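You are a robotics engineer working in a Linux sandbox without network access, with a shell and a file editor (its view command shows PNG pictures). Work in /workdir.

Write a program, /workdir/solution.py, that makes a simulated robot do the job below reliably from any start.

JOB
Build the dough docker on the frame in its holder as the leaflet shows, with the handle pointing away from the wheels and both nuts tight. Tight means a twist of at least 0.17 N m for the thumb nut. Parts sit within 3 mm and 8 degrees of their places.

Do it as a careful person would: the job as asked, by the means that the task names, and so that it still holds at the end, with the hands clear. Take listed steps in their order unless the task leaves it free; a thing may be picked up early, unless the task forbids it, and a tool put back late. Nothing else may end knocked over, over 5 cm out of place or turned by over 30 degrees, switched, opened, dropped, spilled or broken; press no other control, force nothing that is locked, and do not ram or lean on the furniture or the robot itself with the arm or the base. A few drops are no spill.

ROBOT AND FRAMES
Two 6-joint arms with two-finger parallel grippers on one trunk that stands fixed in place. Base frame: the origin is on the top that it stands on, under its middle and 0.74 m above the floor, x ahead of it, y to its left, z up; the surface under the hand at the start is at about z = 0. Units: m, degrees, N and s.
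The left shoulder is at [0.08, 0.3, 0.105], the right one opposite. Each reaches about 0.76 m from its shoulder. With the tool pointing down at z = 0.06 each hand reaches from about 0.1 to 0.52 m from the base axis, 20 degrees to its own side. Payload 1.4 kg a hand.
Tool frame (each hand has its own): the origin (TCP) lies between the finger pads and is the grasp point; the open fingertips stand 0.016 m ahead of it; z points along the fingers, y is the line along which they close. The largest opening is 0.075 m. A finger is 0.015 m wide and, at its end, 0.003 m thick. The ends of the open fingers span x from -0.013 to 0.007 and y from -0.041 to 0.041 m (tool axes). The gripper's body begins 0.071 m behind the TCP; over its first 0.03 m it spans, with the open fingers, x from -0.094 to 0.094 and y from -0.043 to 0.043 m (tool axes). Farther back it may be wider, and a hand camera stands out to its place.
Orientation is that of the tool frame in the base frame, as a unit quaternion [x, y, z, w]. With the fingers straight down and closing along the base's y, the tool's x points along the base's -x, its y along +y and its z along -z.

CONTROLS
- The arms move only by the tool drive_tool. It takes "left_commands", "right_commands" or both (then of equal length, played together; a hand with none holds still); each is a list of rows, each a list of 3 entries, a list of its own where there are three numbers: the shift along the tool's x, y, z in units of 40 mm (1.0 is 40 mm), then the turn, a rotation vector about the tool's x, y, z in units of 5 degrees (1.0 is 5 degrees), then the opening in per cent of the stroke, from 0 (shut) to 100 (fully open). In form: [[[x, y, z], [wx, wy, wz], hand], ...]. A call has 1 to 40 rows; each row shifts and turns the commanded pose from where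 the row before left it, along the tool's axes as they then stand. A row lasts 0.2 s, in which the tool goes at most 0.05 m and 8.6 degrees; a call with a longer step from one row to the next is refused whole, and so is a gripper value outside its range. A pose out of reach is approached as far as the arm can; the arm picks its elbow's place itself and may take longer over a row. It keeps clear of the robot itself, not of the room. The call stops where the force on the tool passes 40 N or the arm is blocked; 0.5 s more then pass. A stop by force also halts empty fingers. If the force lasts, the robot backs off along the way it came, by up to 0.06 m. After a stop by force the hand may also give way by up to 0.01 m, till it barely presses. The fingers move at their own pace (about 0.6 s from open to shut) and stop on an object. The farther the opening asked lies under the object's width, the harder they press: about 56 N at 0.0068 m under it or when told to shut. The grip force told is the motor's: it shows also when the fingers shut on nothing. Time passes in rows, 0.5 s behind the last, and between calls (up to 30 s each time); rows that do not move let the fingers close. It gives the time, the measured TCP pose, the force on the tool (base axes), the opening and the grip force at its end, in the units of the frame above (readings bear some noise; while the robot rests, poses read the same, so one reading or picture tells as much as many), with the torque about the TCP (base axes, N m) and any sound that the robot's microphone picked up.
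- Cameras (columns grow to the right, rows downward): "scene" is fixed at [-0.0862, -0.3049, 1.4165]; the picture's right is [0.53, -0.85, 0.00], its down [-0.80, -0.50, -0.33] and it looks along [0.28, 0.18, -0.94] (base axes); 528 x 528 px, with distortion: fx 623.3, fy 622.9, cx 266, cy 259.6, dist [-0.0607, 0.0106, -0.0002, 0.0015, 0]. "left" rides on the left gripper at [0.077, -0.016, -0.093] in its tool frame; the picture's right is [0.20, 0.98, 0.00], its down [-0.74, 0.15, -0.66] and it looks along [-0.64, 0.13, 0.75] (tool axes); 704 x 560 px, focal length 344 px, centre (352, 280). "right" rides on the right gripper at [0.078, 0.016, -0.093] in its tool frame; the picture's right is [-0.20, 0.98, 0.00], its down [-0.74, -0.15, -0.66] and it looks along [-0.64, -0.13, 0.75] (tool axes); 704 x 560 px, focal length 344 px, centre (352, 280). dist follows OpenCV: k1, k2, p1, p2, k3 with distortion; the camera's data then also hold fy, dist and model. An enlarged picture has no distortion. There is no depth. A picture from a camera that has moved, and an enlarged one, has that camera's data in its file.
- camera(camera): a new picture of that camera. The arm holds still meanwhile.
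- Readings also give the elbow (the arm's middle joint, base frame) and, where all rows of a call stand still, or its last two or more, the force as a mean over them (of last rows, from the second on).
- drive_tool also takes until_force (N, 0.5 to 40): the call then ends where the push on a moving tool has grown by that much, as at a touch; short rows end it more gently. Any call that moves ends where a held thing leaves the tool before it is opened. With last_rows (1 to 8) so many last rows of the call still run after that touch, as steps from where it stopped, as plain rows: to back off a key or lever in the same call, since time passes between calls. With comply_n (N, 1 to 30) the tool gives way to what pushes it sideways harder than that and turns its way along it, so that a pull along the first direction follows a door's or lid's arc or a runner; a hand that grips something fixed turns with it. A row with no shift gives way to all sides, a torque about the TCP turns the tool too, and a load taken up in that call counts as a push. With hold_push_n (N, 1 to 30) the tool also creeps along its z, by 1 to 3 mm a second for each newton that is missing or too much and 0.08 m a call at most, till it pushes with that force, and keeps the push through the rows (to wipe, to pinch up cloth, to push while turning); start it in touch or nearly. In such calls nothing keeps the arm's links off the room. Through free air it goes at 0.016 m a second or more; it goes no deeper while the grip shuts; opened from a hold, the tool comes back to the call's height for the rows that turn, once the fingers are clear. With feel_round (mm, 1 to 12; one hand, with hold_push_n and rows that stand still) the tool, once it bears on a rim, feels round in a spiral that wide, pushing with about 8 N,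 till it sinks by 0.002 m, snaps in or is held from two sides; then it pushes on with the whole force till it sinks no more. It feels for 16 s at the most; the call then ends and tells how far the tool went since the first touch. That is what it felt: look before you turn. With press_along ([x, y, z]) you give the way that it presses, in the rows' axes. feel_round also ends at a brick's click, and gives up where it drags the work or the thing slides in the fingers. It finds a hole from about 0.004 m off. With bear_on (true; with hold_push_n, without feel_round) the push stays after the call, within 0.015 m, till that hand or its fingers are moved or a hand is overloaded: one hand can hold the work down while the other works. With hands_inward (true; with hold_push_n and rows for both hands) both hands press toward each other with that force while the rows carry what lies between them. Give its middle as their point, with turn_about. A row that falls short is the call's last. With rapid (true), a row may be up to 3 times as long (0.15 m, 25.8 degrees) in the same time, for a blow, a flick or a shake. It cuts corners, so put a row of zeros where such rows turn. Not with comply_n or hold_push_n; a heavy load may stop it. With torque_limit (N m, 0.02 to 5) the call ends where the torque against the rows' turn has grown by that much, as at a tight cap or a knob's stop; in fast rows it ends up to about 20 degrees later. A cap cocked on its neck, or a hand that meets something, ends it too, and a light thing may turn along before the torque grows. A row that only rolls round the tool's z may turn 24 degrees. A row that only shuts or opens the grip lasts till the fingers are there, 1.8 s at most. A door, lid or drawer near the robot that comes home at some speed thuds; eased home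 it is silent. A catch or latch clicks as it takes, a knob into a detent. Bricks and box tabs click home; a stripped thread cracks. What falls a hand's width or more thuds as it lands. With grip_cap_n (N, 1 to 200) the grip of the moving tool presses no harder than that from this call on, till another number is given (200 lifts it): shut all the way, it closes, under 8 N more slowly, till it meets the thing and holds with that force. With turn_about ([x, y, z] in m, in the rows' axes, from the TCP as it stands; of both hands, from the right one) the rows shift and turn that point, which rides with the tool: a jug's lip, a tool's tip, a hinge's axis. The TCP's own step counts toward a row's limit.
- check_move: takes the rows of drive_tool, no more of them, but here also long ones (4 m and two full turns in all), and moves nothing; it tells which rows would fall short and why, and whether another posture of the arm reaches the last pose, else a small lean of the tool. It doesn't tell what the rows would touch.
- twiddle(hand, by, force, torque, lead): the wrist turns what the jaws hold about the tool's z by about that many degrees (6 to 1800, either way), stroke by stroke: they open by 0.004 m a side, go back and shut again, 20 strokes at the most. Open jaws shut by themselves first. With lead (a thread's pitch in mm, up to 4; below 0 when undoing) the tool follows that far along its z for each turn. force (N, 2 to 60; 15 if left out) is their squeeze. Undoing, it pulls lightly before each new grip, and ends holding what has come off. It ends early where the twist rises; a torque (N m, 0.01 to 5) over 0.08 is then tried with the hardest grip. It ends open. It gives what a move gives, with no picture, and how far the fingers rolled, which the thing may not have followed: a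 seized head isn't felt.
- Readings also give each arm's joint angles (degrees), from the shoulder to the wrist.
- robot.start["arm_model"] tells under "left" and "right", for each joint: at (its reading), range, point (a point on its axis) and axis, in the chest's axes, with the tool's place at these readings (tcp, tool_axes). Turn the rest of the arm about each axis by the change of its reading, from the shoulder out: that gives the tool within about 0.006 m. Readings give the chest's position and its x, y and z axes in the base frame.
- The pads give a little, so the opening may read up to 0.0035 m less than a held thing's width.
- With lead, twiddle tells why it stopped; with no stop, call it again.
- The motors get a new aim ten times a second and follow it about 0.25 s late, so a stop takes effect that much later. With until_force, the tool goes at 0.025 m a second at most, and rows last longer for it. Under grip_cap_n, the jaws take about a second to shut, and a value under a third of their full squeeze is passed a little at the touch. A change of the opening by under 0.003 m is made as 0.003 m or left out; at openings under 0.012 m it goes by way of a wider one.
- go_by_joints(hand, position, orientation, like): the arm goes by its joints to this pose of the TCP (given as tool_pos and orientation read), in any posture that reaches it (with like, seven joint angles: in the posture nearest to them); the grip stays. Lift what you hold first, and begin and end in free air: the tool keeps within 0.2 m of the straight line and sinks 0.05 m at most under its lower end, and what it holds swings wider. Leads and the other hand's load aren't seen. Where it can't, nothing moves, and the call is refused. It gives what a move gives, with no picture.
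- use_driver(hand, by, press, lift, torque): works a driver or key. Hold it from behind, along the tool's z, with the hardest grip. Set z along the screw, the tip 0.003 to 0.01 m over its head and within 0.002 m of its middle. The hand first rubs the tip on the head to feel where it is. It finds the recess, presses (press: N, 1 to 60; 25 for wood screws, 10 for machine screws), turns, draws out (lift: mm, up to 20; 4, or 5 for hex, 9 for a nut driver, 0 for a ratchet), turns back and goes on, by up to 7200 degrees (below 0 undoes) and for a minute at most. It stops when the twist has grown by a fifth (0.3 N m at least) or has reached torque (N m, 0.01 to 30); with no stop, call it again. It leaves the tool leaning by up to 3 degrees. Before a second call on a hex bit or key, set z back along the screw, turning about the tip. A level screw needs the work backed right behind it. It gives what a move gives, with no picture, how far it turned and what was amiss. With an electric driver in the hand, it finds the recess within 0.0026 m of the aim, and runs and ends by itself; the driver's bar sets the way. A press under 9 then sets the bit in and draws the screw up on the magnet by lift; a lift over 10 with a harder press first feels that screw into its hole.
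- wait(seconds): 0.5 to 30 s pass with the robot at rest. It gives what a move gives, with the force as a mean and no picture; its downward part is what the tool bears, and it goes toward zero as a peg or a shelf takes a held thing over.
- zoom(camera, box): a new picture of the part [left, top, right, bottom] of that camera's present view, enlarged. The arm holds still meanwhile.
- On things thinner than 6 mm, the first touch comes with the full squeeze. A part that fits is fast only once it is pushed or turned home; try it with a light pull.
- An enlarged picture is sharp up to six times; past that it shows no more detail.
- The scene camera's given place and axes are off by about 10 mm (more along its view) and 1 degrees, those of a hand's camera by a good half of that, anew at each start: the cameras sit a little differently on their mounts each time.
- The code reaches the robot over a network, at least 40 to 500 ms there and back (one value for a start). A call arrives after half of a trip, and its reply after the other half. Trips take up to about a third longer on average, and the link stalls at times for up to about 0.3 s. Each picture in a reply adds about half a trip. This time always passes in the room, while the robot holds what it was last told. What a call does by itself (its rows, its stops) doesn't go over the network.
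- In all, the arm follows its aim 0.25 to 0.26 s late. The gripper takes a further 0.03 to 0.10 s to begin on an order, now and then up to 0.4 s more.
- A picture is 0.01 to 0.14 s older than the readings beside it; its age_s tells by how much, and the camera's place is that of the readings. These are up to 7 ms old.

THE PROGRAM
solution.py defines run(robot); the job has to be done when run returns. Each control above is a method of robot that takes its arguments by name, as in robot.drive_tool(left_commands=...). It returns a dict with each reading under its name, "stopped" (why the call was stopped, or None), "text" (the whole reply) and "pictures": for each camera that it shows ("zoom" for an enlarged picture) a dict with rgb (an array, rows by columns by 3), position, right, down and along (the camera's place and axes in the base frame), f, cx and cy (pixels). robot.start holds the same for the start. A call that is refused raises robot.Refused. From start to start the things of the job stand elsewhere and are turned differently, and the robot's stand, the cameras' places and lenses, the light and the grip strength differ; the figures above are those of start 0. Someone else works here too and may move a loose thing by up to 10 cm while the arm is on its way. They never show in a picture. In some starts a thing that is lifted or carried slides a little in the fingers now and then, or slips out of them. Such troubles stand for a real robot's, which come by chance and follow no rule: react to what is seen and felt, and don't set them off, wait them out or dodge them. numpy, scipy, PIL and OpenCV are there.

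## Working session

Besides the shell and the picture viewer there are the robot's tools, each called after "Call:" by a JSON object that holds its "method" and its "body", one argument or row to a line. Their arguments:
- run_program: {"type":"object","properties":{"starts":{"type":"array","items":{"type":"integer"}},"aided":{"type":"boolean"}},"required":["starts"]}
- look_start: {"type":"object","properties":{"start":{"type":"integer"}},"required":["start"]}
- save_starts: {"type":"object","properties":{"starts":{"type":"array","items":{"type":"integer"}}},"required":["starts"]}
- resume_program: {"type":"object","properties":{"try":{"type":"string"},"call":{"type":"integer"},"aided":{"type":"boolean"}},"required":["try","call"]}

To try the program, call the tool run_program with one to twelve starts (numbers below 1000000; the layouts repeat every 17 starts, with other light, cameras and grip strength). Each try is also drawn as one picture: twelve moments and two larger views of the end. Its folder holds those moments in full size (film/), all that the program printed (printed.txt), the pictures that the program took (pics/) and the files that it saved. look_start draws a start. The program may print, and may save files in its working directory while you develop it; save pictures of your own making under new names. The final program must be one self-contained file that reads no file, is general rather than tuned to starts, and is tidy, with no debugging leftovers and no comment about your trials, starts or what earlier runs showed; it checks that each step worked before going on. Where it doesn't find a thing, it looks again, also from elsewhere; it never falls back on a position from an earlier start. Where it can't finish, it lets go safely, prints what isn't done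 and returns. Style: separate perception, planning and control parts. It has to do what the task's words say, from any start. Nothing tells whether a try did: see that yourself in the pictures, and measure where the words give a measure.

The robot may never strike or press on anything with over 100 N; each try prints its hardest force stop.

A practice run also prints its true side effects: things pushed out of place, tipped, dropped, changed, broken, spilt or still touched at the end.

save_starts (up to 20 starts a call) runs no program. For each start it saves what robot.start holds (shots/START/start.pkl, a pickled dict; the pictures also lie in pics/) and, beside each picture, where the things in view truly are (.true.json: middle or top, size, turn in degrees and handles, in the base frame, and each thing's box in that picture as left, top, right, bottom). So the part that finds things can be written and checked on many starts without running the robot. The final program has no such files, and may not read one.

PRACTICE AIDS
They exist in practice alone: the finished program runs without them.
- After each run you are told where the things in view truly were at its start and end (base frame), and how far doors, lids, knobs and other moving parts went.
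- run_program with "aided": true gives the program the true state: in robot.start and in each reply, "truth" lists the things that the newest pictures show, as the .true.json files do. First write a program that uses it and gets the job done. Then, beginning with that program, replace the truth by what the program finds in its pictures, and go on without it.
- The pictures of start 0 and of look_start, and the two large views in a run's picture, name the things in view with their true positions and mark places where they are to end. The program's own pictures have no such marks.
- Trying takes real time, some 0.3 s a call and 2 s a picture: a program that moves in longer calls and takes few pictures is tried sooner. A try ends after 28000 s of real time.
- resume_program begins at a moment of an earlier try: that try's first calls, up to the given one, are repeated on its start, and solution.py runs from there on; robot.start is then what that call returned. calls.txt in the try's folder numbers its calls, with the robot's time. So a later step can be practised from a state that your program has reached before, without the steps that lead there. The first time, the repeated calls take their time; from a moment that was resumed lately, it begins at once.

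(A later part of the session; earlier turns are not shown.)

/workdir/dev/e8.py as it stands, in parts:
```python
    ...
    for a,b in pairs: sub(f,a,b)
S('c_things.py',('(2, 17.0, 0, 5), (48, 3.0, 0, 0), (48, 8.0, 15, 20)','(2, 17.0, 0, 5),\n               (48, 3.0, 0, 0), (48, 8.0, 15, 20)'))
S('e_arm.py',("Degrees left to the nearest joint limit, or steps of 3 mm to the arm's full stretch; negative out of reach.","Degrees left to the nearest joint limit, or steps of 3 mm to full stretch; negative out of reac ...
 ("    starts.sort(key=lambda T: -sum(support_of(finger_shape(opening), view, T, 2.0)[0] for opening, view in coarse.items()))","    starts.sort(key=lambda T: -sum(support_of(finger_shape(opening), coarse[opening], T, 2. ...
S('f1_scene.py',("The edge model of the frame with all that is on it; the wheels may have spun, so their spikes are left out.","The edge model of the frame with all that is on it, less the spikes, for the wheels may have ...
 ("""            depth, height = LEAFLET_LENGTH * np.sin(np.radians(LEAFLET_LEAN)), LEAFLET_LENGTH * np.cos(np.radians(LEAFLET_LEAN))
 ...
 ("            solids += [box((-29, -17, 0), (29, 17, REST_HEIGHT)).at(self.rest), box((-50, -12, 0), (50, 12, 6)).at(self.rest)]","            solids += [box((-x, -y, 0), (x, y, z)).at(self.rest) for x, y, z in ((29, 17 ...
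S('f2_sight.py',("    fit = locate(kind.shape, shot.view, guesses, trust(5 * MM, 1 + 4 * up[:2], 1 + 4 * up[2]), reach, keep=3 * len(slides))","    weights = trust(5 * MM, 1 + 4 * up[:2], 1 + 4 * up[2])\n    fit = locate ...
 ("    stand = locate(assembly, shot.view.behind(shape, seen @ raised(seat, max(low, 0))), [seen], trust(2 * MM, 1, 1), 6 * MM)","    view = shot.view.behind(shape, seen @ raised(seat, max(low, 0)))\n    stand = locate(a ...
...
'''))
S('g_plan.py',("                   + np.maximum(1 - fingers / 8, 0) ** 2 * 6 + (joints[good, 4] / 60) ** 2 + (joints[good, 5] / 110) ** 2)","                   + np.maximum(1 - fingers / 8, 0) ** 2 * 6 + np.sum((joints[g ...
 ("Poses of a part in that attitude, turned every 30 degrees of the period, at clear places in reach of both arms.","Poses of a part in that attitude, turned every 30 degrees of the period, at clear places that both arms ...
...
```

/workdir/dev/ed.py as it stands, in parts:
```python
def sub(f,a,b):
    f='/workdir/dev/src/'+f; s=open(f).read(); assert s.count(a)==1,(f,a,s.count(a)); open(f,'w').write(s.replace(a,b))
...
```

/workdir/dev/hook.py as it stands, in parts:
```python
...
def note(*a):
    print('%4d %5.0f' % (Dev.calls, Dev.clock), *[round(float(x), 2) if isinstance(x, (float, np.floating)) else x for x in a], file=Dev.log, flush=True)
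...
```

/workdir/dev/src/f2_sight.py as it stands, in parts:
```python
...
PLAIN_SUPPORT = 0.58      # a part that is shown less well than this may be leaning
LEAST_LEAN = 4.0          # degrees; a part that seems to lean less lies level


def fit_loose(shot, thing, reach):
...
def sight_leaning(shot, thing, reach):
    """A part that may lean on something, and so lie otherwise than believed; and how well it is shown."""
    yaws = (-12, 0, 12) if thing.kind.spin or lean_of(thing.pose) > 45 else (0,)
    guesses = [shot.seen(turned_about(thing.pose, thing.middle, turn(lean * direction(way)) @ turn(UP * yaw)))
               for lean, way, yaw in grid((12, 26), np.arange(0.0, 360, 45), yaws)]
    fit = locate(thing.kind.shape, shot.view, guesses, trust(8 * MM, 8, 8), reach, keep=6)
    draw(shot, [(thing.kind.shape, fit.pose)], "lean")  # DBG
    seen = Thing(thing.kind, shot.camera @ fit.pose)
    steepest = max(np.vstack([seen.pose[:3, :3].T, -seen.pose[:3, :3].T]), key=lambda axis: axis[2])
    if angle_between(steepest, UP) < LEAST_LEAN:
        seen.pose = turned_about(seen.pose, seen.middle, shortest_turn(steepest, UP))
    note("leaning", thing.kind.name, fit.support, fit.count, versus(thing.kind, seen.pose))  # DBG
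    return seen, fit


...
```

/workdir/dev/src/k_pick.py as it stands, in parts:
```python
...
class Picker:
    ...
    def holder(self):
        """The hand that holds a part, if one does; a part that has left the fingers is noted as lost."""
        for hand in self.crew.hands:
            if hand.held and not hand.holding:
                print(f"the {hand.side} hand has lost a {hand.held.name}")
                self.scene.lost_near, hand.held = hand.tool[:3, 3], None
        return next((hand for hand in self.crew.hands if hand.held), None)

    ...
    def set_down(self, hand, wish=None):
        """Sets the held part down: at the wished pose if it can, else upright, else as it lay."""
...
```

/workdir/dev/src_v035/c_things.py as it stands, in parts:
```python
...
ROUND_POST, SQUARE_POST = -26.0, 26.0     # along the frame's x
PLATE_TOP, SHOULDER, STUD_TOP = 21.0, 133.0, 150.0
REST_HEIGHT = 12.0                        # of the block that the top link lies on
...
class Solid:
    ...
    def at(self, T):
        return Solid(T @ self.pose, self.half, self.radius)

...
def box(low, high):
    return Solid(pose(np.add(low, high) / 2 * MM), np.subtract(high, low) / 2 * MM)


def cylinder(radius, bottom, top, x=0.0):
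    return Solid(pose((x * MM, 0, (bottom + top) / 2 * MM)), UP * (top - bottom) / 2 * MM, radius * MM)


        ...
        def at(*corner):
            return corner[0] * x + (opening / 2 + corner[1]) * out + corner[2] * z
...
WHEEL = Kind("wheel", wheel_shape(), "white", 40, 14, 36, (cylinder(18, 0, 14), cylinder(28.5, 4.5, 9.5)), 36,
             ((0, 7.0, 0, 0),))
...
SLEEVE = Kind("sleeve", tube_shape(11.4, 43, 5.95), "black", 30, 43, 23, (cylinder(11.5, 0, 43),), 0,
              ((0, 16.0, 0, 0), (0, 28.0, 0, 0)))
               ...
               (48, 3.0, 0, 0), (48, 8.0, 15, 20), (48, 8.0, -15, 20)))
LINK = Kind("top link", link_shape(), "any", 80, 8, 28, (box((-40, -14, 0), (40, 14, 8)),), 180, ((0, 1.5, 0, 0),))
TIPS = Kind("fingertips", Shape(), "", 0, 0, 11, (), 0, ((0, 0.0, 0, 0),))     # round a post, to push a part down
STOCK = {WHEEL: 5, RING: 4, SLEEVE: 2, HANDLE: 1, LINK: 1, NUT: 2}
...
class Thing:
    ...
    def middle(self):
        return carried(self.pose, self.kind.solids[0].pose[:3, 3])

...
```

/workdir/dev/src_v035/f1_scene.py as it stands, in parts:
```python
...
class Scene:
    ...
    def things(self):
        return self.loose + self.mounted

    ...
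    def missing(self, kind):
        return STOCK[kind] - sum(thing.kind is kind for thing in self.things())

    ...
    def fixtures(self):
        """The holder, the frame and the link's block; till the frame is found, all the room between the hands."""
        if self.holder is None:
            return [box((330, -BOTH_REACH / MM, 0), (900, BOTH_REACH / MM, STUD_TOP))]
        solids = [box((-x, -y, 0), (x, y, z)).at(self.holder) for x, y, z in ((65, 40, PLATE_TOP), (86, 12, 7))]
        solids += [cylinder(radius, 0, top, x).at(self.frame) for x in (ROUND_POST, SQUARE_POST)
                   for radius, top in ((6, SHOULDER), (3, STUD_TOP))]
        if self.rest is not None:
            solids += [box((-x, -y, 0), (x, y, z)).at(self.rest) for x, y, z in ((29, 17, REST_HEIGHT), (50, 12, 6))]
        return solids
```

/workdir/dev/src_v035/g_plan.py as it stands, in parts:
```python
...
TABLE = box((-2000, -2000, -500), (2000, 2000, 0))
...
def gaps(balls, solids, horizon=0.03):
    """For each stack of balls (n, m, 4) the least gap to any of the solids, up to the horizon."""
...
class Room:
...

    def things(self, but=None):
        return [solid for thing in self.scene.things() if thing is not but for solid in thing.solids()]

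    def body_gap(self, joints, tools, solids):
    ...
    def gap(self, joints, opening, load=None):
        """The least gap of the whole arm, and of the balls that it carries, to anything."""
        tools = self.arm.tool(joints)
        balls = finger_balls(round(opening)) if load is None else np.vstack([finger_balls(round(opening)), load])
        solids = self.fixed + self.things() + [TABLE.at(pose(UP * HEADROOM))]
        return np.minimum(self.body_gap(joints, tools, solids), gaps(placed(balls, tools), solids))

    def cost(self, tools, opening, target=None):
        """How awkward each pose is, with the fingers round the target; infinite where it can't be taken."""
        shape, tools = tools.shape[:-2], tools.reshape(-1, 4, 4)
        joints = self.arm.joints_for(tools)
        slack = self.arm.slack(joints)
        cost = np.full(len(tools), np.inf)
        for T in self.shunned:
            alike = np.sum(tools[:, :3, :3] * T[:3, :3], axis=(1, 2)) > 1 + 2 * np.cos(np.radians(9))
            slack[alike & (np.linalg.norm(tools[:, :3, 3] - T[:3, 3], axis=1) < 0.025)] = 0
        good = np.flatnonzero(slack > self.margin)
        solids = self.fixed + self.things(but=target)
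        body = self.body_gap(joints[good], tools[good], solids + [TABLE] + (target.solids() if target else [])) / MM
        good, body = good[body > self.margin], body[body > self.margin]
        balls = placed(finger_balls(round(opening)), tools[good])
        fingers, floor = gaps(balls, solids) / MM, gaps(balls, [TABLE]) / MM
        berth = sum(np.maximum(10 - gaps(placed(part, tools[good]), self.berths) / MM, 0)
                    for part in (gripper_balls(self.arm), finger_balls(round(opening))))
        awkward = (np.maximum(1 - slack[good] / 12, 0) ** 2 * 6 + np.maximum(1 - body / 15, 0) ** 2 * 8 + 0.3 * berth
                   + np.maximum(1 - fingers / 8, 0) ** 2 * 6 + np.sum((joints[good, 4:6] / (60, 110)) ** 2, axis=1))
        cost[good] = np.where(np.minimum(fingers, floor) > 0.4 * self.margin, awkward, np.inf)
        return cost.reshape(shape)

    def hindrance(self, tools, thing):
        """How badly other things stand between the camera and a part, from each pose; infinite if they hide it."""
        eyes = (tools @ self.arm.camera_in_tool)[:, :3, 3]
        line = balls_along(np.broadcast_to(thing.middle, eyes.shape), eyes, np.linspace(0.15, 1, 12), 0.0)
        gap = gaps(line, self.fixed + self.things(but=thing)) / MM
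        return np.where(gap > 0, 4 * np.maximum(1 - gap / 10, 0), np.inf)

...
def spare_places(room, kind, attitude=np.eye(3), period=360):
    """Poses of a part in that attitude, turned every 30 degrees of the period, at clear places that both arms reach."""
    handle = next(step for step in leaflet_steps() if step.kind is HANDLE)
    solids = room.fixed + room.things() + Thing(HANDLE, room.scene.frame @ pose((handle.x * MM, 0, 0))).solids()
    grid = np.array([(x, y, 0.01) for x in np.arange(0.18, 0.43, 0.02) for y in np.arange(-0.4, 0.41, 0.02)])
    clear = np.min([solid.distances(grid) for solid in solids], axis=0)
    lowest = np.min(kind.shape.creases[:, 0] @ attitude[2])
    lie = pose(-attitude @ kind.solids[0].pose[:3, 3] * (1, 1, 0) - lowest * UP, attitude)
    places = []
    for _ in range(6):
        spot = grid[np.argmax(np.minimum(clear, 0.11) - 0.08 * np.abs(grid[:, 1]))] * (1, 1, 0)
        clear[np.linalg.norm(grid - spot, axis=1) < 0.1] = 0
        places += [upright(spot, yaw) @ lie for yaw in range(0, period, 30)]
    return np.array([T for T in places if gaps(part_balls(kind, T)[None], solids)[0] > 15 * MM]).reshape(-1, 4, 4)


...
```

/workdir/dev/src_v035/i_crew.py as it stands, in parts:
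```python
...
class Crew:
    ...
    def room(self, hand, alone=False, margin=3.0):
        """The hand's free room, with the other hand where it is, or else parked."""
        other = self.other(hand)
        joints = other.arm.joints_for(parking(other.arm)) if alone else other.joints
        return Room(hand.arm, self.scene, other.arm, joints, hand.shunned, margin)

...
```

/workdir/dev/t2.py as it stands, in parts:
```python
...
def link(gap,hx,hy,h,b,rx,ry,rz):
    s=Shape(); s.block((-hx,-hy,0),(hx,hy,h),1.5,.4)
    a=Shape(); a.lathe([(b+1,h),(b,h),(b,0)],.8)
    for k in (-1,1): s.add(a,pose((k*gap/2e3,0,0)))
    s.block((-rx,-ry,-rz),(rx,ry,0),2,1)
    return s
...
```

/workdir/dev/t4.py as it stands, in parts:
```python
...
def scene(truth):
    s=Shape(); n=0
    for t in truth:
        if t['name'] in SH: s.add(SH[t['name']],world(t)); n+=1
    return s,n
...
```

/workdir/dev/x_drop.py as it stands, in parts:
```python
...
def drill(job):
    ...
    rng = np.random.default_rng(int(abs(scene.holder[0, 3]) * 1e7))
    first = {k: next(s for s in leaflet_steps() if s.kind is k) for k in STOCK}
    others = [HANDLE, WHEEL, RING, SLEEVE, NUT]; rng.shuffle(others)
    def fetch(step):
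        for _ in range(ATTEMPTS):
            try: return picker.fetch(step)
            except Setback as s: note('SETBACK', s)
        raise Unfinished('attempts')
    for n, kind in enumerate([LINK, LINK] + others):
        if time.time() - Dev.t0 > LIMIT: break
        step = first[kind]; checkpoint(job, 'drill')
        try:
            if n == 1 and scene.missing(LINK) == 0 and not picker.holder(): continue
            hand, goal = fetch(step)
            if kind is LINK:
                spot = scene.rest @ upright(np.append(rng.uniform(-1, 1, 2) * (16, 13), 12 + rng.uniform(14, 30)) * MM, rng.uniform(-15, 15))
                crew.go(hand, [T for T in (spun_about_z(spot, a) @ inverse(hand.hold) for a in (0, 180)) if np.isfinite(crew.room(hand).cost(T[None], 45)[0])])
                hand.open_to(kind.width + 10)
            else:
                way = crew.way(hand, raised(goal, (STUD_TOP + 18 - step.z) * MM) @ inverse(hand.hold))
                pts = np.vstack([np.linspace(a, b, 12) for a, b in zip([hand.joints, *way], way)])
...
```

View /tmp/l.png

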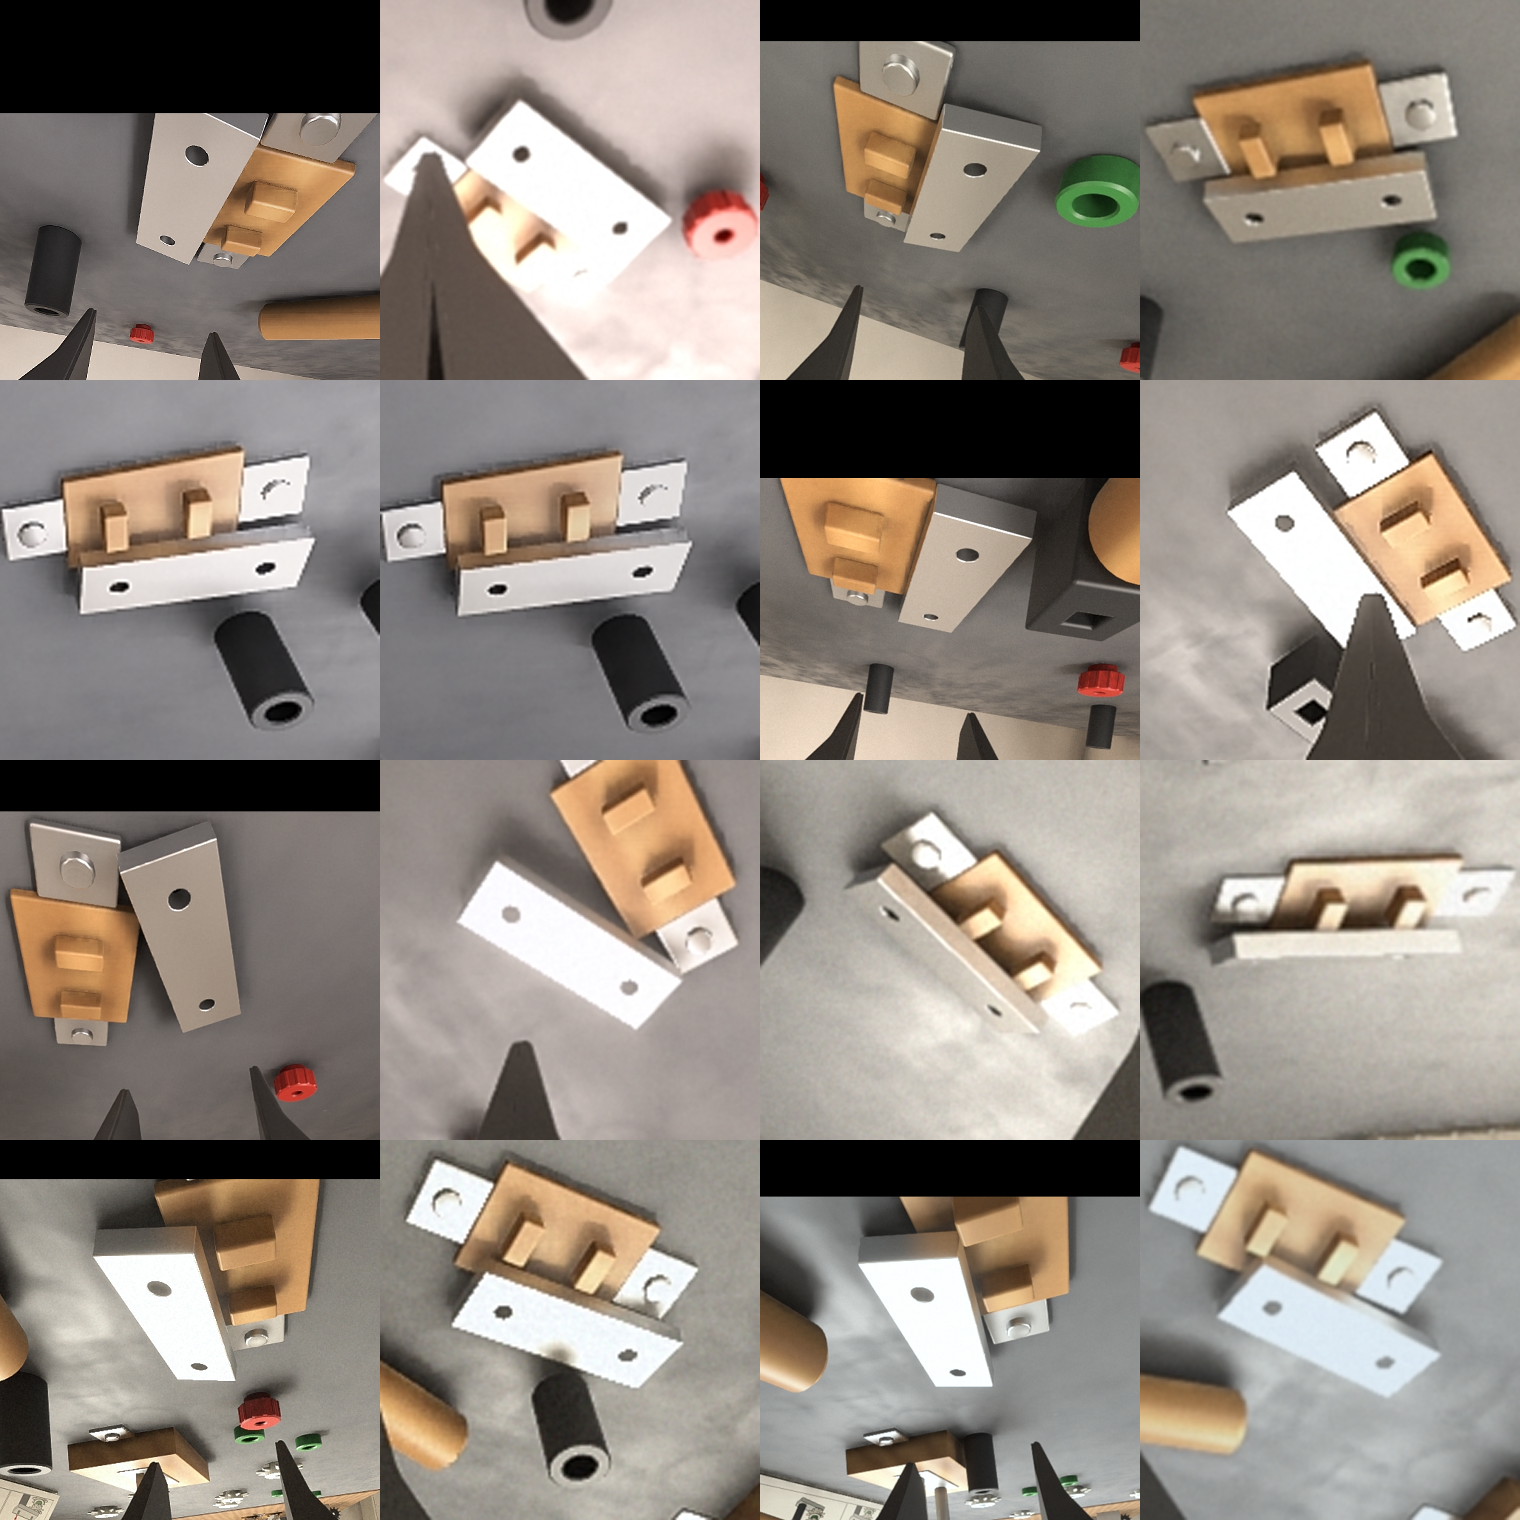

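```bash
cd /workdir/dev; cat > /tmp/e1.py <<'EOF'
from ed import *
sub('f1_scene.py','''        """The holder, the frame and the link's block; till the frame is found, all the room between the hands."""''',
'''        """The holder and the frame; till they are found, all the room between the hands."""''')
sub('f1_scene.py','''        solids += [cylinder(radius, 0, top, x).at(self.frame) for x in (ROUND_POST, SQUARE_POST)
                   for radius, top in ((6, SHOULDER), (3, STUD_TOP))]
        if self.rest is not None:
            solids += [box((-x, -y, 0), (x, y, z)).at(self.rest) for x, y, z in ((29, 17, REST_HEIGHT), (50, 12, 6))]
        return solids
''','''        return solids + [cylinder(radius, 0, top, x).at(self.frame) for x in (ROUND_POST, SQUARE_POST)
                         for radius, top in ((6, SHOULDER), (3, STUD_TOP))]

    def obstacles(self, target=None):
        """All parts but the target, and the link's low rest, which the fingers may touch when they take the link."""
        solids = [solid for thing in self.things() if thing is not target for solid in thing.solids()]
        if self.rest is not None and not (target and target.kind is LINK):
            solids += [box((-x, -y, 0), (x, y, z)).at(self.rest) for x, y, z in ((29, 17, REST_HEIGHT), (50, 12, 6))]
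        return solids
''')
sub('g_plan.py','''    def things(self, but=None):
        return [solid for thing in self.scene.things() if thing is not but for solid in thing.solids()]
''','''    def solids(self, target=None):
        return self.fixed + self.scene.obstacles(target)
''')
sub('g_plan.py','solids = self.fixed + self.things() + [TABLE','solids = self.solids() + [TABLE')
sub('g_plan.py','solids = self.fixed + self.things(but=target)','solids = self.solids(target)')
sub('g_plan.py','gaps(line, self.fixed + self.things(but=thing))','gaps(line, self.solids(thing))')
sub('g_plan.py','solids = room.fixed + room.things() + Thing','solids = room.solids() + Thing')
sub('c_things.py','''(box((-40, -14, 0), (40, 14, 8)),), 180, ((0, 1.5, 0, 0),))''','''(box((-40, -14, 0), (40, 14, 8)),), 180,
            ((0, 1.5, 0, 0), (0, 3.5, 0, 12)))''')
sub('f2_sight.py','''LEAST_LEAN = 4.0          # degrees; a part that seems to lean less lies level
''','''LEAST_LEAN = 4.0          # degrees; a part that seems to lean less lies level
LINK_LEAN = 35.0          # up to which the flat link is taken as if it lay level; it rights itself in the fingers
''')
sub('f2_sight.py','''< LEAST_LEAN:''','''< (LINK_LEAN if thing.kind is LINK else LEAST_LEAN):''')
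EOF
PYTHONPATH=. python3 /tmp/e1.py; grep -n "\.things(" src/*.py t51.py
python3 - <<'EOF'
s=open('/workdir/dev/x_drop.py').read()
s=s.replace("for n, kind in enumerate([LINK, LINK] + others):","for n, kind in enumerate([LINK, LINK, LINK] + [SLEEVE, SLEEVE] * (min(np.linalg.norm(t.middle[:2] - (.11, -.19)) for t in scene.loose) < .03)):")
s=s.replace("if n == 1 and scene.missing(LINK) == 0 and not picker.holder(): continue","if kind is LINK and n and not picker.holder(): continue")
s=s.replace("""            else:
                way =""","""            elif kind is SLEEVE:
                note('RESULT got sleeve'); picker.set_down(hand); scene.loose[-1].kind = WHEEL; continue
            else:
                way =""")
open('/workdir/dev/x_link.py','w').write(s)
EOF
cat build.py | head -40; python3 build.py x_link.py
```

```text
src/f1_scene.py:27:        return STOCK[kind] - sum(thing.kind is kind for thing in self.things())
src/f1_scene.py:35:        return (all(other.gap_to(thing.middle) > (10 if other in self.loose else 3) * MM for other in self.things())
src/f1_scene.py:89:        solids = [solid for thing in self.things() if thing is not target for solid in thing.solids()]
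src/m_job.py:15:        if not self.crew.scene.things():  # DBG
"""build.py final | build.py dev|EXPERIMENT.py [RUN CALL]"""
import sys,glob,re,os
src=''.join(open(f).read() for f in sorted(glob.glob('/workdir/dev/src/*.py')))
if sys.argv[1]=='final':
    src=src.replace("        if not self.crew.scene.things():  # DBG\n    ","")
    out=''.join(l for l in src.splitlines(True) if '# DBG' not in l).rstrip()+'\n'
else:
    out=src+open('/workdir/dev/hook.py').read()+(open(sys.argv[1]).read() if sys.argv[1]!='dev' else '')
    out=out.replace("    job = Job(robot)\n","")
    if len(sys.argv)>2:
        d=glob.glob('/workdir/runs/%s'%sys.argv[2])[0]
        o=d
        while not os.path.exists(o+'/start.pkl'): o=re.search(r"ORIGIN = '(.*)/start.pkl'",open(o+'/solution.py').read()).group(1)
        out+="\nRESUME = '%s/cp/%04d.pkl'\nORIGIN = '%s/start.pkl'\n"%(d,int(sys.argv[3]),o); print(os.path.basename(d))
compile(out,'solution.py','exec'); open('/workdir/solution.py','w').write(out); print(len(out.splitlines()),'lines')
2848 lines
```

Call:
{"method": "run_program", "body": {
  "starts": [201,202,203,204,206,207,208,209,158],
  "aided": true
}}

```text
start 201: the program ran to its end; ended at 120 s after 94 calls; force stops 0; side effects: none; picture: runs/039_start201/film.png
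truly, at the start (base frame, m): docker wheel middle [0.479, -0.063, 0.007], turned -31.0 degrees; docker wheel middle [0.555, 0.268, 0.007], turned 65.0 degrees; spacer ring middle [0.467, 0.174, 0.005], turned 158.0 degrees; docker wheel middle [0.22, 0.158, 0.007], turned 110.0 degrees; spacer ring middle [0.447, 0.096, 0.005], turned 27.0 degrees; docker wheel middle [0.387, 0.249, 0.007], turned -157.0 degrees; spacer ring middle [0.313, 0.116, 0.005], turned 140.0 degrees; docker wheel middle [0.355, 0.435, 0.007], turned 16.0 degrees; long sleeve middle [0.208, -0.333, 0.021], turned 113.0 degrees; docker handle middle [0.394, -0.324, 0.013], turned -134.0 degrees; top link middle [0.298, -0.278, 0.016], turned -97.0 degrees; thumb nut middle [0.267, -0.505, 0.009], turned -23.0 degrees; thumb nut middle [0.241, -0.213, 0.009], turned 67.0 degrees; docker frame middle [0.4, -0.06, 0.081], turned -90.0 degrees; leaflet middle [0.64, -0.023, 0.133], turned -91.0 degrees
truly, at the end (base frame, m): docker wheel middle [0.479, -0.063, 0.007], turned -31.0 degrees; docker wheel middle [0.555, 0.268, 0.007], turned 65.0 degrees; spacer ring middle [0.467, 0.174, 0.005], turned 158.0 degrees; docker wheel middle [0.22, 0.158, 0.007], turned 110.0 degrees; spacer ring middle [0.447, 0.096, 0.005], turned 27.0 degrees; docker wheel middle [0.387, 0.249, 0.007], turned -157.0 degrees; spacer ring middle [0.313, 0.116, 0.005], turned 140.0 degrees; docker wheel middle [0.355, 0.435, 0.007], turned 16.0 degrees; long sleeve middle [0.208, -0.333, 0.021], turned 113.0 degrees; docker handle middle [0.394, -0.324, 0.013], turned -134.0 degrees; thumb nut middle [0.267, -0.505, 0.009], turned -23.0 degrees; docker frame middle [0.4, -0.06, 0.081], turned -90.0 degrees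; leaflet middle [0.64, -0.023, 0.133], turned -91.0 degrees; feed bridge middle [0.18, 0.82, 0.045], turned -93.0 degrees
FAILED ot)
         ~~~~^^^^^^^
  File "solution.py", line 2718, in run
    job.build()
    ~~~~~~~~~^^
  File "solution.py", line 2823, in drill
    for n, kind in enumerate([LINK, LINK, LINK] + [SLEEVE, SLEEVE] * (min(np.linalg.norm(t.middle[:2] - (.11, -.19)) for t in scene.loose) < .03)):
                                                  ~~~~~~~~~~~~~~~~~^~~~~~~~~~~~~~~~~~~~~~~~~~~~~~~~~~~~~~~~~~~~~~~~~~~~~~~~~~~~~~~~~~~~~~~~~~~~~~
TypeError: can't multiply sequence by non-int of type 'numpy.bool'

start 202: the program ran to its end; ended at 71 s after 86 calls; force stops 0; side effects: none; picture: runs/039_start202/film.png
truly, at the start (base frame, m): docker wheel middle [0.513, 0.299, 0.007], turned -109.0 degrees; spacer ring middle [0.411, -0.09, 0.005], turned -76.0 degrees; docker wheel middle [0.17, 0.218, 0.007], turned 180.0 degrees; spacer ring middle [0.521, 0.233, 0.005], turned 122.0 degrees; docker wheel middle [0.23, 0.121, 0.007], turned 172.0 degrees; spacer ring middle [0.47, 0.218, 0.005], turned 34.0 degrees; docker wheel middle [0.351, 0.034, 0.007], turned 3.0 degrees; spacer ring middle [0.175, 0.398, 0.005], turned -102.0 degrees; docker wheel middle [0.327, 0.569, 0.007], turned -78.0 degrees; long sleeve middle [0.424, -0.225, 0.021], turned -98.0 degrees; long sleeve middle [0.18, -0.139, 0.021], turned -26.0 degrees; docker handle middle [0.5, -0.095, 0.013], turned 132.0 degrees; top link middle [0.345, -0.12, 0.016], turned -90.0 degrees; thumb nut middle [0.534, -0.215, 0.009], turned -71.0 degrees; docker frame middle [0.45, 0.09, 0.081], turned -90.0 degrees; leaflet middle [0.676, 0.114, 0.133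], turned -91.0 degrees
truly, at the end (base frame, m): docker wheel middle [0.513, 0.299, 0.007], turned -109.0 degrees; spacer ring middle [0.411, -0.09, 0.005], turned -76.0 degrees; docker wheel middle [0.17, 0.218, 0.007], turned 180.0 degrees; spacer ring middle [0.521, 0.233, 0.005], turned 122.0 degrees; docker wheel middle [0.23, 0.121, 0.007], turned 172.0 degrees; spacer ring middle [0.47, 0.218, 0.005], turned 34.0 degrees; docker wheel middle [0.351, 0.034, 0.007], turned 3.0 degrees; spacer ring middle [0.175, 0.398, 0.005], turned -102.0 degrees; docker wheel middle [0.327, 0.569, 0.007], turned -78.0 degrees; long sleeve middle [0.424, -0.225, 0.021], turned -98.0 degrees; docker handle middle [0.5, -0.095, 0.013], turned 132.0 degrees; top link middle [0.345, -0.12, 0.016], turned -90.0 degrees; thumb nut middle [0.534, -0.215, 0.009], turned -71.0 degrees; thumb nut middle [0.269, -0.175, 0.009], turned -146.0 degrees; docker frame middle [0.45, 0.09, 0.081], turned -90.0 degrees; leaflet middle [0.676, 0.114, 0.133], turned -91.0 degrees
FAILED ot)
         ~~~~^^^^^^^
  File "solution.py", line 2718, in run
    job.build()
    ~~~~~~~~~^^
  File "solution.py", line 2823, in drill
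    for n, kind in enumerate([LINK, LINK, LINK] + [SLEEVE, SLEEVE] * (min(np.linalg.norm(t.middle[:2] - (.11, -.19)) for t in scene.loose) < .03)):
                                                  ~~~~~~~~~~~~~~~~~^~~~~~~~~~~~~~~~~~~~~~~~~~~~~~~~~~~~~~~~~~~~~~~~~~~~~~~~~~~~~~~~~~~~~~~~~~~~~~
TypeError: can't multiply sequence by non-int of type 'numpy.bool'

start 203: the program ran to its end; ended at 81 s after 94 calls; force stops 0; side effects: none; picture: runs/039_start203/film.png
truly, at the start (base frame, m): docker wheel middle [0.411, 0.103, 0.007], turned -111.0 degrees; spacer ring middle [0.37, 0.463, 0.005], turned 73.0 degrees; docker wheel middle [0.291, -0.011, 0.007], turned 101.0 degrees; spacer ring middle [0.452, 0.198, 0.005], turned -149.0 degrees; docker wheel middle [0.315, 0.322, 0.007], turned 75.0 degrees; spacer ring middle [0.341, -0.093, 0.005], turned 142.0 degrees; docker wheel middle [0.355, 0.201, 0.007], turned 126.0 degrees; spacer ring middle [0.157, 0.141, 0.005], turned -34.0 degrees; docker wheel middle [0.583, 0.374, 0.007], turned 102.0 degrees; long sleeve middle [0.417, -0.183, 0.021], turned 177.0 degrees; long sleeve middle [0.408, -0.128, 0.021], turned 20.0 degrees; docker handle middle [0.528, -0.033, 0.013], turned 88.0 degrees; top link middle [0.347, -0.213, 0.016], turned -86.0 degrees; thumb nut middle [0.198, -0.335, 0.009], turned 140.0 degrees; thumb nut middle [0.353, -0.356, 0.009], turned 162.0 degrees; docker frame middle [0.45, -0.01, 0.081], turned -90.0 degrees
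truly, at the end (base frame, m): docker wheel middle [0.411, 0.103, 0.007], turned -111.0 degrees; spacer ring middle [0.37, 0.463, 0.005], turned 73.0 degrees; docker wheel middle [0.291, -0.011, 0.007], turned 101.0 degrees; spacer ring middle [0.452, 0.198, 0.005], turned -149.0 degrees; docker wheel middle [0.315, 0.322, 0.007], turned 75.0 degrees; spacer ring middle [0.341, -0.093, 0.005], turned 142.0 degrees; docker wheel middle [0.355, 0.201, 0.007], turned 126.0 degrees; spacer ring middle [0.157, 0.141, 0.005], turned -34.0 degrees; docker wheel middle [0.583, 0.374, 0.007], turned 102.0 degrees; docker handle middle [0.528, -0.033, 0.013], turned 88.0 degrees; thumb nut middle [0.353, -0.356, 0.009], turned 162.0 degrees; docker frame middle [0.45, -0.01, 0.081], turned -90.0 degrees; leaflet middle [0.674, -0.049, 0.133], turned -90.0 degrees
FAILED ot)
         ~~~~^^^^^^^
  File "solution.py", line 2718, in run
    job.build()
    ~~~~~~~~~^^
  File "solution.py", line 2823, in drill
    for n, kind in enumerate([LINK, LINK, LINK] + [SLEEVE, SLEEVE] * (min(np.linalg.norm(t.middle[:2] - (.11, -.19)) for t in scene.loose) < .03)):
                                                  ~~~~~~~~~~~~~~~~~^~~~~~~~~~~~~~~~~~~~~~~~~~~~~~~~~~~~~~~~~~~~~~~~~~~~~~~~~~~~~~~~~~~~~~~~~~~~~~
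TypeError: can't multiply sequence by non-int of type 'numpy.bool'

start 204: the program ran to its end; ended at 97 s after 94 calls; force stops 0; side effects: none; picture: runs/039_start204/film.png
truly, at the start (base frame, m): docker wheel middle [0.524, -0.135, 0.007], turned 58.0 degrees; spacer ring middle [0.41, 0.391, 0.005], turned -180.0 degrees; docker wheel middle [0.266, 0.417, 0.007], turned 150.0 degrees; spacer ring middle [0.305, 0.243, 0.005], turned 13.0 degrees; spacer ring middle [0.366, 0.233, 0.005], turned -22.0 degrees; docker wheel middle [0.312, 0.147, 0.007], turned -101.0 degrees; spacer ring middle [0.312, 0.311, 0.005], turned 64.0 degrees; docker wheel middle [0.445, 0.131, 0.007], turned -150.0 degrees; long sleeve middle [0.366, -0.412, 0.021], turned -48.0 degrees; long sleeve middle [0.593, -0.406, 0.021], turned -81.0 degrees; docker handle middle [0.405, -0.136, 0.013], turned 98.0 degrees; top link middle [0.345, -0.22, 0.016], turned -90.0 degrees; thumb nut middle [0.501, -0.296, 0.009], turned 165.0 degrees; thumb nut middle [0.287, -0.088, 0.009], turned 102.0 degrees; leaflet middle [0.688, -0.044, 0.133], turned -90.0 degrees
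truly, at the end (base frame, m): docker wheel middle [0.524, -0.135, 0.007], turned 58.0 degrees; spacer ring middle [0.41, 0.391, 0.005], turned -180.0 degrees; docker wheel middle [0.266, 0.417, 0.007], turned 150.0 degrees; spacer ring middle [0.305, 0.243, 0.005], turned 13.0 degrees; docker wheel middle [0.233, 0.193, 0.007], turned 3.0 degrees; spacer ring middle [0.366, 0.233, 0.005], turned -22.0 degrees; docker wheel middle [0.312, 0.147, 0.007], turned -101.0 degrees; spacer ring middle [0.312, 0.311, 0.005], turned 64.0 degrees; docker wheel middle [0.445, 0.131, 0.007], turned -150.0 degrees; long sleeve middle [0.366, -0.412, 0.021], turned -48.0 degrees; long sleeve middle [0.593, -0.406, 0.021], turned -81.0 degrees; docker handle middle [0.405, -0.136, 0.013], turned 98.0 degrees; top link middle [0.345, -0.22, 0.016], turned -90.0 degrees; thumb nut middle [0.501, -0.296, 0.009], turned 165.0 degrees; thumb nut middle [0.287, -0.088, 0.009], turned 102.0 degrees; docker frame middle [0.45, -0.01, 0.081], turned -90.0 degrees
FAILED ot)
         ~~~~^^^^^^^
  File "solution.py", line 2718, in run
    job.build()
    ~~~~~~~~~^^
  File "solution.py", line 2823, in drill
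    for n, kind in enumerate([LINK, LINK, LINK] + [SLEEVE, SLEEVE] * (min(np.linalg.norm(t.middle[:2] - (.11, -.19)) for t in scene.loose) < .03)):
                                                  ~~~~~~~~~~~~~~~~~^~~~~~~~~~~~~~~~~~~~~~~~~~~~~~~~~~~~~~~~~~~~~~~~~~~~~~~~~~~~~~~~~~~~~~~~~~~~~~
TypeError: can't multiply sequence by non-int of type 'numpy.bool'

start 206: the program ran to its end; ended at 79 s after 94 calls; force stops 0; side effects: none; picture: runs/039_start206/film.png
truly, at the start (base frame, m): docker wheel middle [0.209, 0.034, 0.007], turned -1.0 degrees; spacer ring middle [0.138, 0.292, 0.005], turned -110.0 degrees; docker wheel middle [0.48, 0.365, 0.007], turned -99.0 degrees; spacer ring middle [0.398, 0.061, 0.005], turned 18.0 degrees; docker wheel middle [0.348, 0.356, 0.007], turned 142.0 degrees; spacer ring middle [0.211, 0.278, 0.005], turned 140.0 degrees; docker wheel middle [0.338, 0.129, 0.007], turned -152.0 degrees; spacer ring middle [0.292, -0.027, 0.005], turned 66.0 degrees; docker wheel middle [0.128, 0.101, 0.007], turned -113.0 degrees; long sleeve middle [0.454, 0.063, 0.021], turned -34.0 degrees; long sleeve middle [0.458, -0.013, 0.021], turned -161.0 degrees; docker handle middle [0.191, -0.117, 0.013], turned -165.0 degrees; top link middle [0.297, -0.265, 0.016], turned -88.0 degrees; thumb nut middle [0.423, -0.342, 0.009], turned 23.0 degrees; thumb nut middle [0.427, -0.183, 0.009], turned 138.0 degrees; docker frame middle [0.4, -0.06, 0.081], turned -90.0 degrees
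truly, at the end (base frame, m): docker wheel middle [0.209, 0.034, 0.007], turned -1.0 degrees; spacer ring middle [0.138, 0.292, 0.005], turned -110.0 degrees; docker wheel middle [0.48, 0.365, 0.007], turned -99.0 degrees; spacer ring middle [0.398, 0.061, 0.005], turned 18.0 degrees; docker wheel middle [0.348, 0.356, 0.007], turned 142.0 degrees; spacer ring middle [0.211, 0.278, 0.005], turned 140.0 degrees; docker wheel middle [0.338, 0.129, 0.007], turned -152.0 degrees; spacer ring middle [0.292, -0.027, 0.005], turned 66.0 degrees; docker wheel middle [0.128, 0.101, 0.007], turned -113.0 degrees; long sleeve middle [0.454, 0.063, 0.021], turned -34.0 degrees; long sleeve middle [0.458, -0.013, 0.021], turned -161.0 degrees; docker handle middle [0.191, -0.117, 0.013], turned -165.0 degrees; thumb nut middle [0.423, -0.342, 0.009], turned 23.0 degrees; docker frame middle [0.4, -0.06, 0.081], turned -90.0 degrees; leaflet middle [0.637, -0.056, 0.133], turned -89.0 degrees
FAILED ot)
         ~~~~^^^^^^^
  File "solution.py", line 2718, in run
    job.build()
    ~~~~~~~~~^^
  File "solution.py", line 2823, in drill
    for n, kind in enumerate([LINK, LINK, LINK] + [SLEEVE, SLEEVE] * (min(np.linalg.norm(t.middle[:2] - (.11, -.19)) for t in scene.loose) < .03)):
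                                                  ~~~~~~~~~~~~~~~~~^~~~~~~~~~~~~~~~~~~~~~~~~~~~~~~~~~~~~~~~~~~~~~~~~~~~~~~~~~~~~~~~~~~~~~~~~~~~~~
TypeError: can't multiply sequence by non-int of type 'numpy.bool'

start 207: the program ran to its end; ended at 119 s after 94 calls; force stops 0; side effects: none; picture: runs/039_start207/film.png
truly, at the start (base frame, m): docker wheel middle [0.345, 0.069, 0.007], turned 13.0 degrees; spacer ring middle [0.259, -0.078, 0.005], turned -25.0 degrees; docker wheel middle [0.346, 0.2, 0.007], turned 124.0 degrees; spacer ring middle [0.43, 0.272, 0.005], turned -82.0 degrees; docker wheel middle [0.383, 0.411, 0.007], turned -4.0 degrees; docker wheel middle [0.466, 0.346, 0.007], turned -171.0 degrees; spacer ring middle [0.315, 0.36, 0.005], turned -98.0 degrees; docker wheel middle [0.596, 0.286, 0.007], turned 66.0 degrees; long sleeve middle [0.46, -0.436, 0.021], turned 81.0 degrees; long sleeve middle [0.406, -0.328, 0.021], turned -123.0 degrees; docker handle middle [0.234, -0.285, 0.013], turned 99.0 degrees; top link middle [0.345, -0.27, 0.016], turned -90.0 degrees; thumb nut middle [0.36, -0.159, 0.009], turned -123.0 degrees; docker frame middle [0.45, -0.06, 0.081], turned -90.0 degrees; leaflet middle [0.6, 0.009, 0.133], turned -84.0 degrees
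truly, at the end (base frame, m): docker wheel middle [0.345, 0.069, 0.007], turned 13.0 degrees; docker wheel middle [0.346, 0.2, 0.007], turned 124.0 degrees; spacer ring middle [0.43, 0.272, 0.005], turned -82.0 degrees; docker wheel middle [0.383, 0.411, 0.007], turned -4.0 degrees; spacer ring middle [0.323, -0.081, 0.005], turned -42.0 degrees; docker wheel middle [0.466, 0.346, 0.007], turned -171.0 degrees; spacer ring middle [0.315, 0.36, 0.005], turned -98.0 degrees; docker wheel middle [0.596, 0.286, 0.007], turned 66.0 degrees; long sleeve middle [0.46, -0.436, 0.021], turned 81.0 degrees; long sleeve middle [0.406, -0.328, 0.021], turned -123.0 degrees; docker handle middle [0.234, -0.285, 0.013], turned 99.0 degrees; top link middle [0.345, -0.27, 0.016], turned -90.0 degrees; thumb nut middle [0.36, -0.159, 0.009], turned -123.0 degrees; thumb nut middle [0.306, -0.161, 0.009], turned 155.0 degrees; docker frame middle [0.45, -0.06, 0.081], turned -90.0 degrees; leaflet middle [0.6, 0.009, 0.133], turned -84.0 degrees
FAILED ot)
         ~~~~^^^^^^^
  File "solution.py", line 2718, in run
    job.build()
    ~~~~~~~~~^^
  File "solution.py", line 2823, in drill
    for n, kind in enumerate([LINK, LINK, LINK] + [SLEEVE, SLEEVE] * (min(np.linalg.norm(t.middle[:2] - (.11, -.19)) for t in scene.loose) < .03)):
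                                                  ~~~~~~~~~~~~~~~~~^~~~~~~~~~~~~~~~~~~~~~~~~~~~~~~~~~~~~~~~~~~~~~~~~~~~~~~~~~~~~~~~~~~~~~~~~~~~~~
TypeError: can't multiply sequence by non-int of type 'numpy.bool'

start 208: the program ran to its end; ended at 98 s after 94 calls; force stops 0; side effects: none; picture: runs/039_start208/film.png
truly, at the start (base frame, m): docker wheel middle [0.415, 0.285, 0.007], turned 94.0 degrees; spacer ring middle [0.31, 0.013, 0.005], turned -45.0 degrees; docker wheel middle [0.337, 0.115, 0.007], turned 60.0 degrees; spacer ring middle [0.359, -0.044, 0.005], turned 52.0 degrees; docker wheel middle [0.434, 0.374, 0.007], turned -154.0 degrees; docker wheel middle [0.509, 0.154, 0.007], turned -4.0 degrees; spacer ring middle [0.34, 0.352, 0.005], turned 138.0 degrees; docker wheel middle [0.616, 0.253, 0.007], turned 8.0 degrees; long sleeve middle [0.403, -0.183, 0.021], turned 74.0 degrees; long sleeve middle [0.414, -0.389, 0.021], turned 77.0 degrees; docker handle middle [0.415, -0.283, 0.013], turned 74.0 degrees; top link middle [0.345, -0.22, 0.016], turned -90.0 degrees; thumb nut middle [0.349, -0.102, 0.009], turned -136.0 degrees; thumb nut middle [0.478, -0.27, 0.009], turned 3.0 degrees; docker frame middle [0.45, -0.01, 0.081], turned -90.0 degrees; leaflet middle [0.663, -0.14, 0.133], turned -96.0 degrees
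truly, at the end (base frame, m): docker wheel middle [0.415, 0.285, 0.007], turned 94.0 degrees; spacer ring middle [0.31, 0.013, 0.005], turned -45.0 degrees; docker wheel middle [0.337, 0.115, 0.007], turned 60.0 degrees; spacer ring middle [0.359, -0.044, 0.005], turned 52.0 degrees; docker wheel middle [0.434, 0.374, 0.007], turned -154.0 degrees; spacer ring middle [0.266, 0.452, 0.005], turned 137.0 degrees; docker wheel middle [0.509, 0.154, 0.007], turned -4.0 degrees; spacer ring middle [0.34, 0.352, 0.005], turned 138.0 degrees; docker wheel middle [0.616, 0.253, 0.007], turned 8.0 degrees; long sleeve middle [0.403, -0.183, 0.021], turned 74.0 degrees; long sleeve middle [0.414, -0.389, 0.021], turned 77.0 degrees; docker handle middle [0.415, -0.283, 0.013], turned 74.0 degrees; top link middle [0.345, -0.22, 0.016], turned -90.0 degrees; thumb nut middle [0.349, -0.102, 0.009], turned -136.0 degrees; thumb nut middle [0.478, -0.27, 0.009], turned 3.0 degrees; docker frame middle [0.45, -0.01, 0.081], turned -90.0 degrees
FAILED ot)
         ~~~~^^^^^^^
  File "solution.py", line 2718, in run
    job.build()
    ~~~~~~~~~^^
  File "solution.py", line 2823, in drill
    for n, kind in enumerate([LINK, LINK, LINK] + [SLEEVE, SLEEVE] * (min(np.linalg.norm(t.middle[:2] - (.11, -.19)) for t in scene.loose) < .03)):
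                                                  ~~~~~~~~~~~~~~~~~^~~~~~~~~~~~~~~~~~~~~~~~~~~~~~~~~~~~~~~~~~~~~~~~~~~~~~~~~~~~~~~~~~~~~~~~~~~~~~
TypeError: can't multiply sequence by non-int of type 'numpy.bool'

start 209: the program ran to its end; ended at 109 s after 94 calls; force stops 0; side effects: none; picture: runs/039_start209/film.png
truly, at the start (base frame, m): docker wheel middle [0.326, 0.272, 0.007], turned 77.0 degrees; spacer ring middle [0.427, 0.12, 0.005], turned 160.0 degrees; docker wheel middle [0.434, 0.492, 0.007], turned 41.0 degrees; spacer ring middle [0.33, 0.177, 0.005], turned 118.0 degrees; docker wheel middle [0.194, 0.418, 0.007], turned 172.0 degrees; spacer ring middle [0.643, 0.263, 0.005], turned 160.0 degrees; docker wheel middle [0.457, 0.224, 0.007], turned -115.0 degrees; spacer ring middle [0.385, 0.215, 0.005], turned -91.0 degrees; docker wheel middle [0.633, 0.367, 0.007], turned 120.0 degrees; long sleeve middle [0.11, -0.19, 0.021], turned -117.0 degrees; long sleeve middle [0.395, -0.045, 0.021], turned 175.0 degrees; docker handle middle [0.435, -0.27, 0.013], turned 102.0 degrees; top link middle [0.343, -0.214, 0.016], turned -90.0 degrees; thumb nut middle [0.522, -0.191, 0.009], turned 60.0 degrees; thumb nut middle [0.424, -0.426, 0.009], turned 23.0 degrees; docker frame middle [0.45, -0.01, 0.081], turned -90.0 degrees
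truly, at the end (base frame, m): docker wheel middle [0.326, 0.272, 0.007], turned 77.0 degrees; spacer ring middle [0.427, 0.12, 0.005], turned 160.0 degrees; docker wheel middle [0.434, 0.492, 0.007], turned 41.0 degrees; spacer ring middle [0.33, 0.177, 0.005], turned 118.0 degrees; docker wheel middle [0.194, 0.418, 0.007], turned 172.0 degrees; spacer ring middle [0.643, 0.263, 0.005], turned 160.0 degrees; docker wheel middle [0.457, 0.224, 0.007], turned -115.0 degrees; spacer ring middle [0.385, 0.215, 0.005], turned -91.0 degrees; docker wheel middle [0.633, 0.367, 0.007], turned 120.0 degrees; long sleeve middle [0.11, -0.19, 0.021], turned -117.0 degrees; long sleeve middle [0.395, -0.045, 0.021], turned 175.0 degrees; docker handle middle [0.435, -0.27, 0.013], turned 102.0 degrees; top link middle [0.343, -0.214, 0.016], turned -90.0 degrees; thumb nut middle [0.522, -0.191, 0.009], turned 60.0 degrees; thumb nut middle [0.424, -0.426, 0.009], turned 23.0 degrees; docker frame middle [0.45, -0.01, 0.081], turned -90.0 degrees
FAILED ot)
         ~~~~^^^^^^^
  File "solution.py", line 2718, in run
    job.build()
    ~~~~~~~~~^^
  File "solution.py", line 2823, in drill
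    for n, kind in enumerate([LINK, LINK, LINK] + [SLEEVE, SLEEVE] * (min(np.linalg.norm(t.middle[:2] - (.11, -.19)) for t in scene.loose) < .03)):
                                                  ~~~~~~~~~~~~~~~~~^~~~~~~~~~~~~~~~~~~~~~~~~~~~~~~~~~~~~~~~~~~~~~~~~~~~~~~~~~~~~~~~~~~~~~~~~~~~~~
TypeError: can't multiply sequence by non-int of type 'numpy.bool'

start 158: the program ran to its end; ended at 92 s after 94 calls; force stops 0; side effects: none; picture: runs/039_start158/film.png
truly, at the start (base frame, m): docker wheel middle [0.326, 0.272, 0.007], turned 77.0 degrees; spacer ring middle [0.427, 0.12, 0.005], turned 160.0 degrees; docker wheel middle [0.434, 0.492, 0.007], turned 41.0 degrees; spacer ring middle [0.33, 0.177, 0.005], turned 118.0 degrees; docker wheel middle [0.194, 0.418, 0.007], turned 172.0 degrees; spacer ring middle [0.643, 0.263, 0.005], turned 160.0 degrees; docker wheel middle [0.457, 0.224, 0.007], turned -115.0 degrees; spacer ring middle [0.385, 0.215, 0.005], turned -91.0 degrees; docker wheel middle [0.633, 0.367, 0.007], turned 120.0 degrees; long sleeve middle [0.11, -0.19, 0.021], turned -117.0 degrees; long sleeve middle [0.395, -0.045, 0.021], turned 175.0 degrees; docker handle middle [0.435, -0.27, 0.013], turned 102.0 degrees; top link middle [0.343, -0.214, 0.016], turned -90.0 degrees; thumb nut middle [0.522, -0.191, 0.009], turned 60.0 degrees; thumb nut middle [0.424, -0.426, 0.009], turned 23.0 degrees; docker frame middle [0.45, -0.01, 0.081], turned -90.0 degrees
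truly, at the end (base frame, m): docker wheel middle [0.326, 0.272, 0.007], turned 77.0 degrees; spacer ring middle [0.427, 0.12, 0.005], turned 160.0 degrees; docker wheel middle [0.434, 0.492, 0.007], turned 41.0 degrees; spacer ring middle [0.33, 0.177, 0.005], turned 118.0 degrees; docker wheel middle [0.194, 0.418, 0.007], turned 172.0 degrees; spacer ring middle [0.643, 0.263, 0.005], turned 160.0 degrees; docker wheel middle [0.457, 0.224, 0.007], turned -115.0 degrees; spacer ring middle [0.385, 0.215, 0.005], turned -91.0 degrees; docker wheel middle [0.633, 0.367, 0.007], turned 120.0 degrees; long sleeve middle [0.11, -0.19, 0.021], turned -117.0 degrees; long sleeve middle [0.395, -0.045, 0.021], turned 175.0 degrees; docker handle middle [0.435, -0.27, 0.013], turned 102.0 degrees; top link middle [0.343, -0.214, 0.016], turned -90.0 degrees; thumb nut middle [0.522, -0.191, 0.009], turned 60.0 degrees; thumb nut middle [0.424, -0.426, 0.009], turned 23.0 degrees; docker frame middle [0.45, -0.01, 0.081], turned -90.0 degrees
FAILED ot)
         ~~~~^^^^^^^
  File "solution.py", line 2718, in run
    job.build()
    ~~~~~~~~~^^
  File "solution.py", line 2823, in drill
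    for n, kind in enumerate([LINK, LINK, LINK] + [SLEEVE, SLEEVE] * (min(np.linalg.norm(t.middle[:2] - (.11, -.19)) for t in scene.loose) < .03)):
                                                  ~~~~~~~~~~~~~~~~~^~~~~~~~~~~~~~~~~~~~~~~~~~~~~~~~~~~~~~~~~~~~~~~~~~~~~~~~~~~~~~~~~~~~~~~~~~~~~~
TypeError: can't multiply sequence by non-int of type 'numpy.bool'
```

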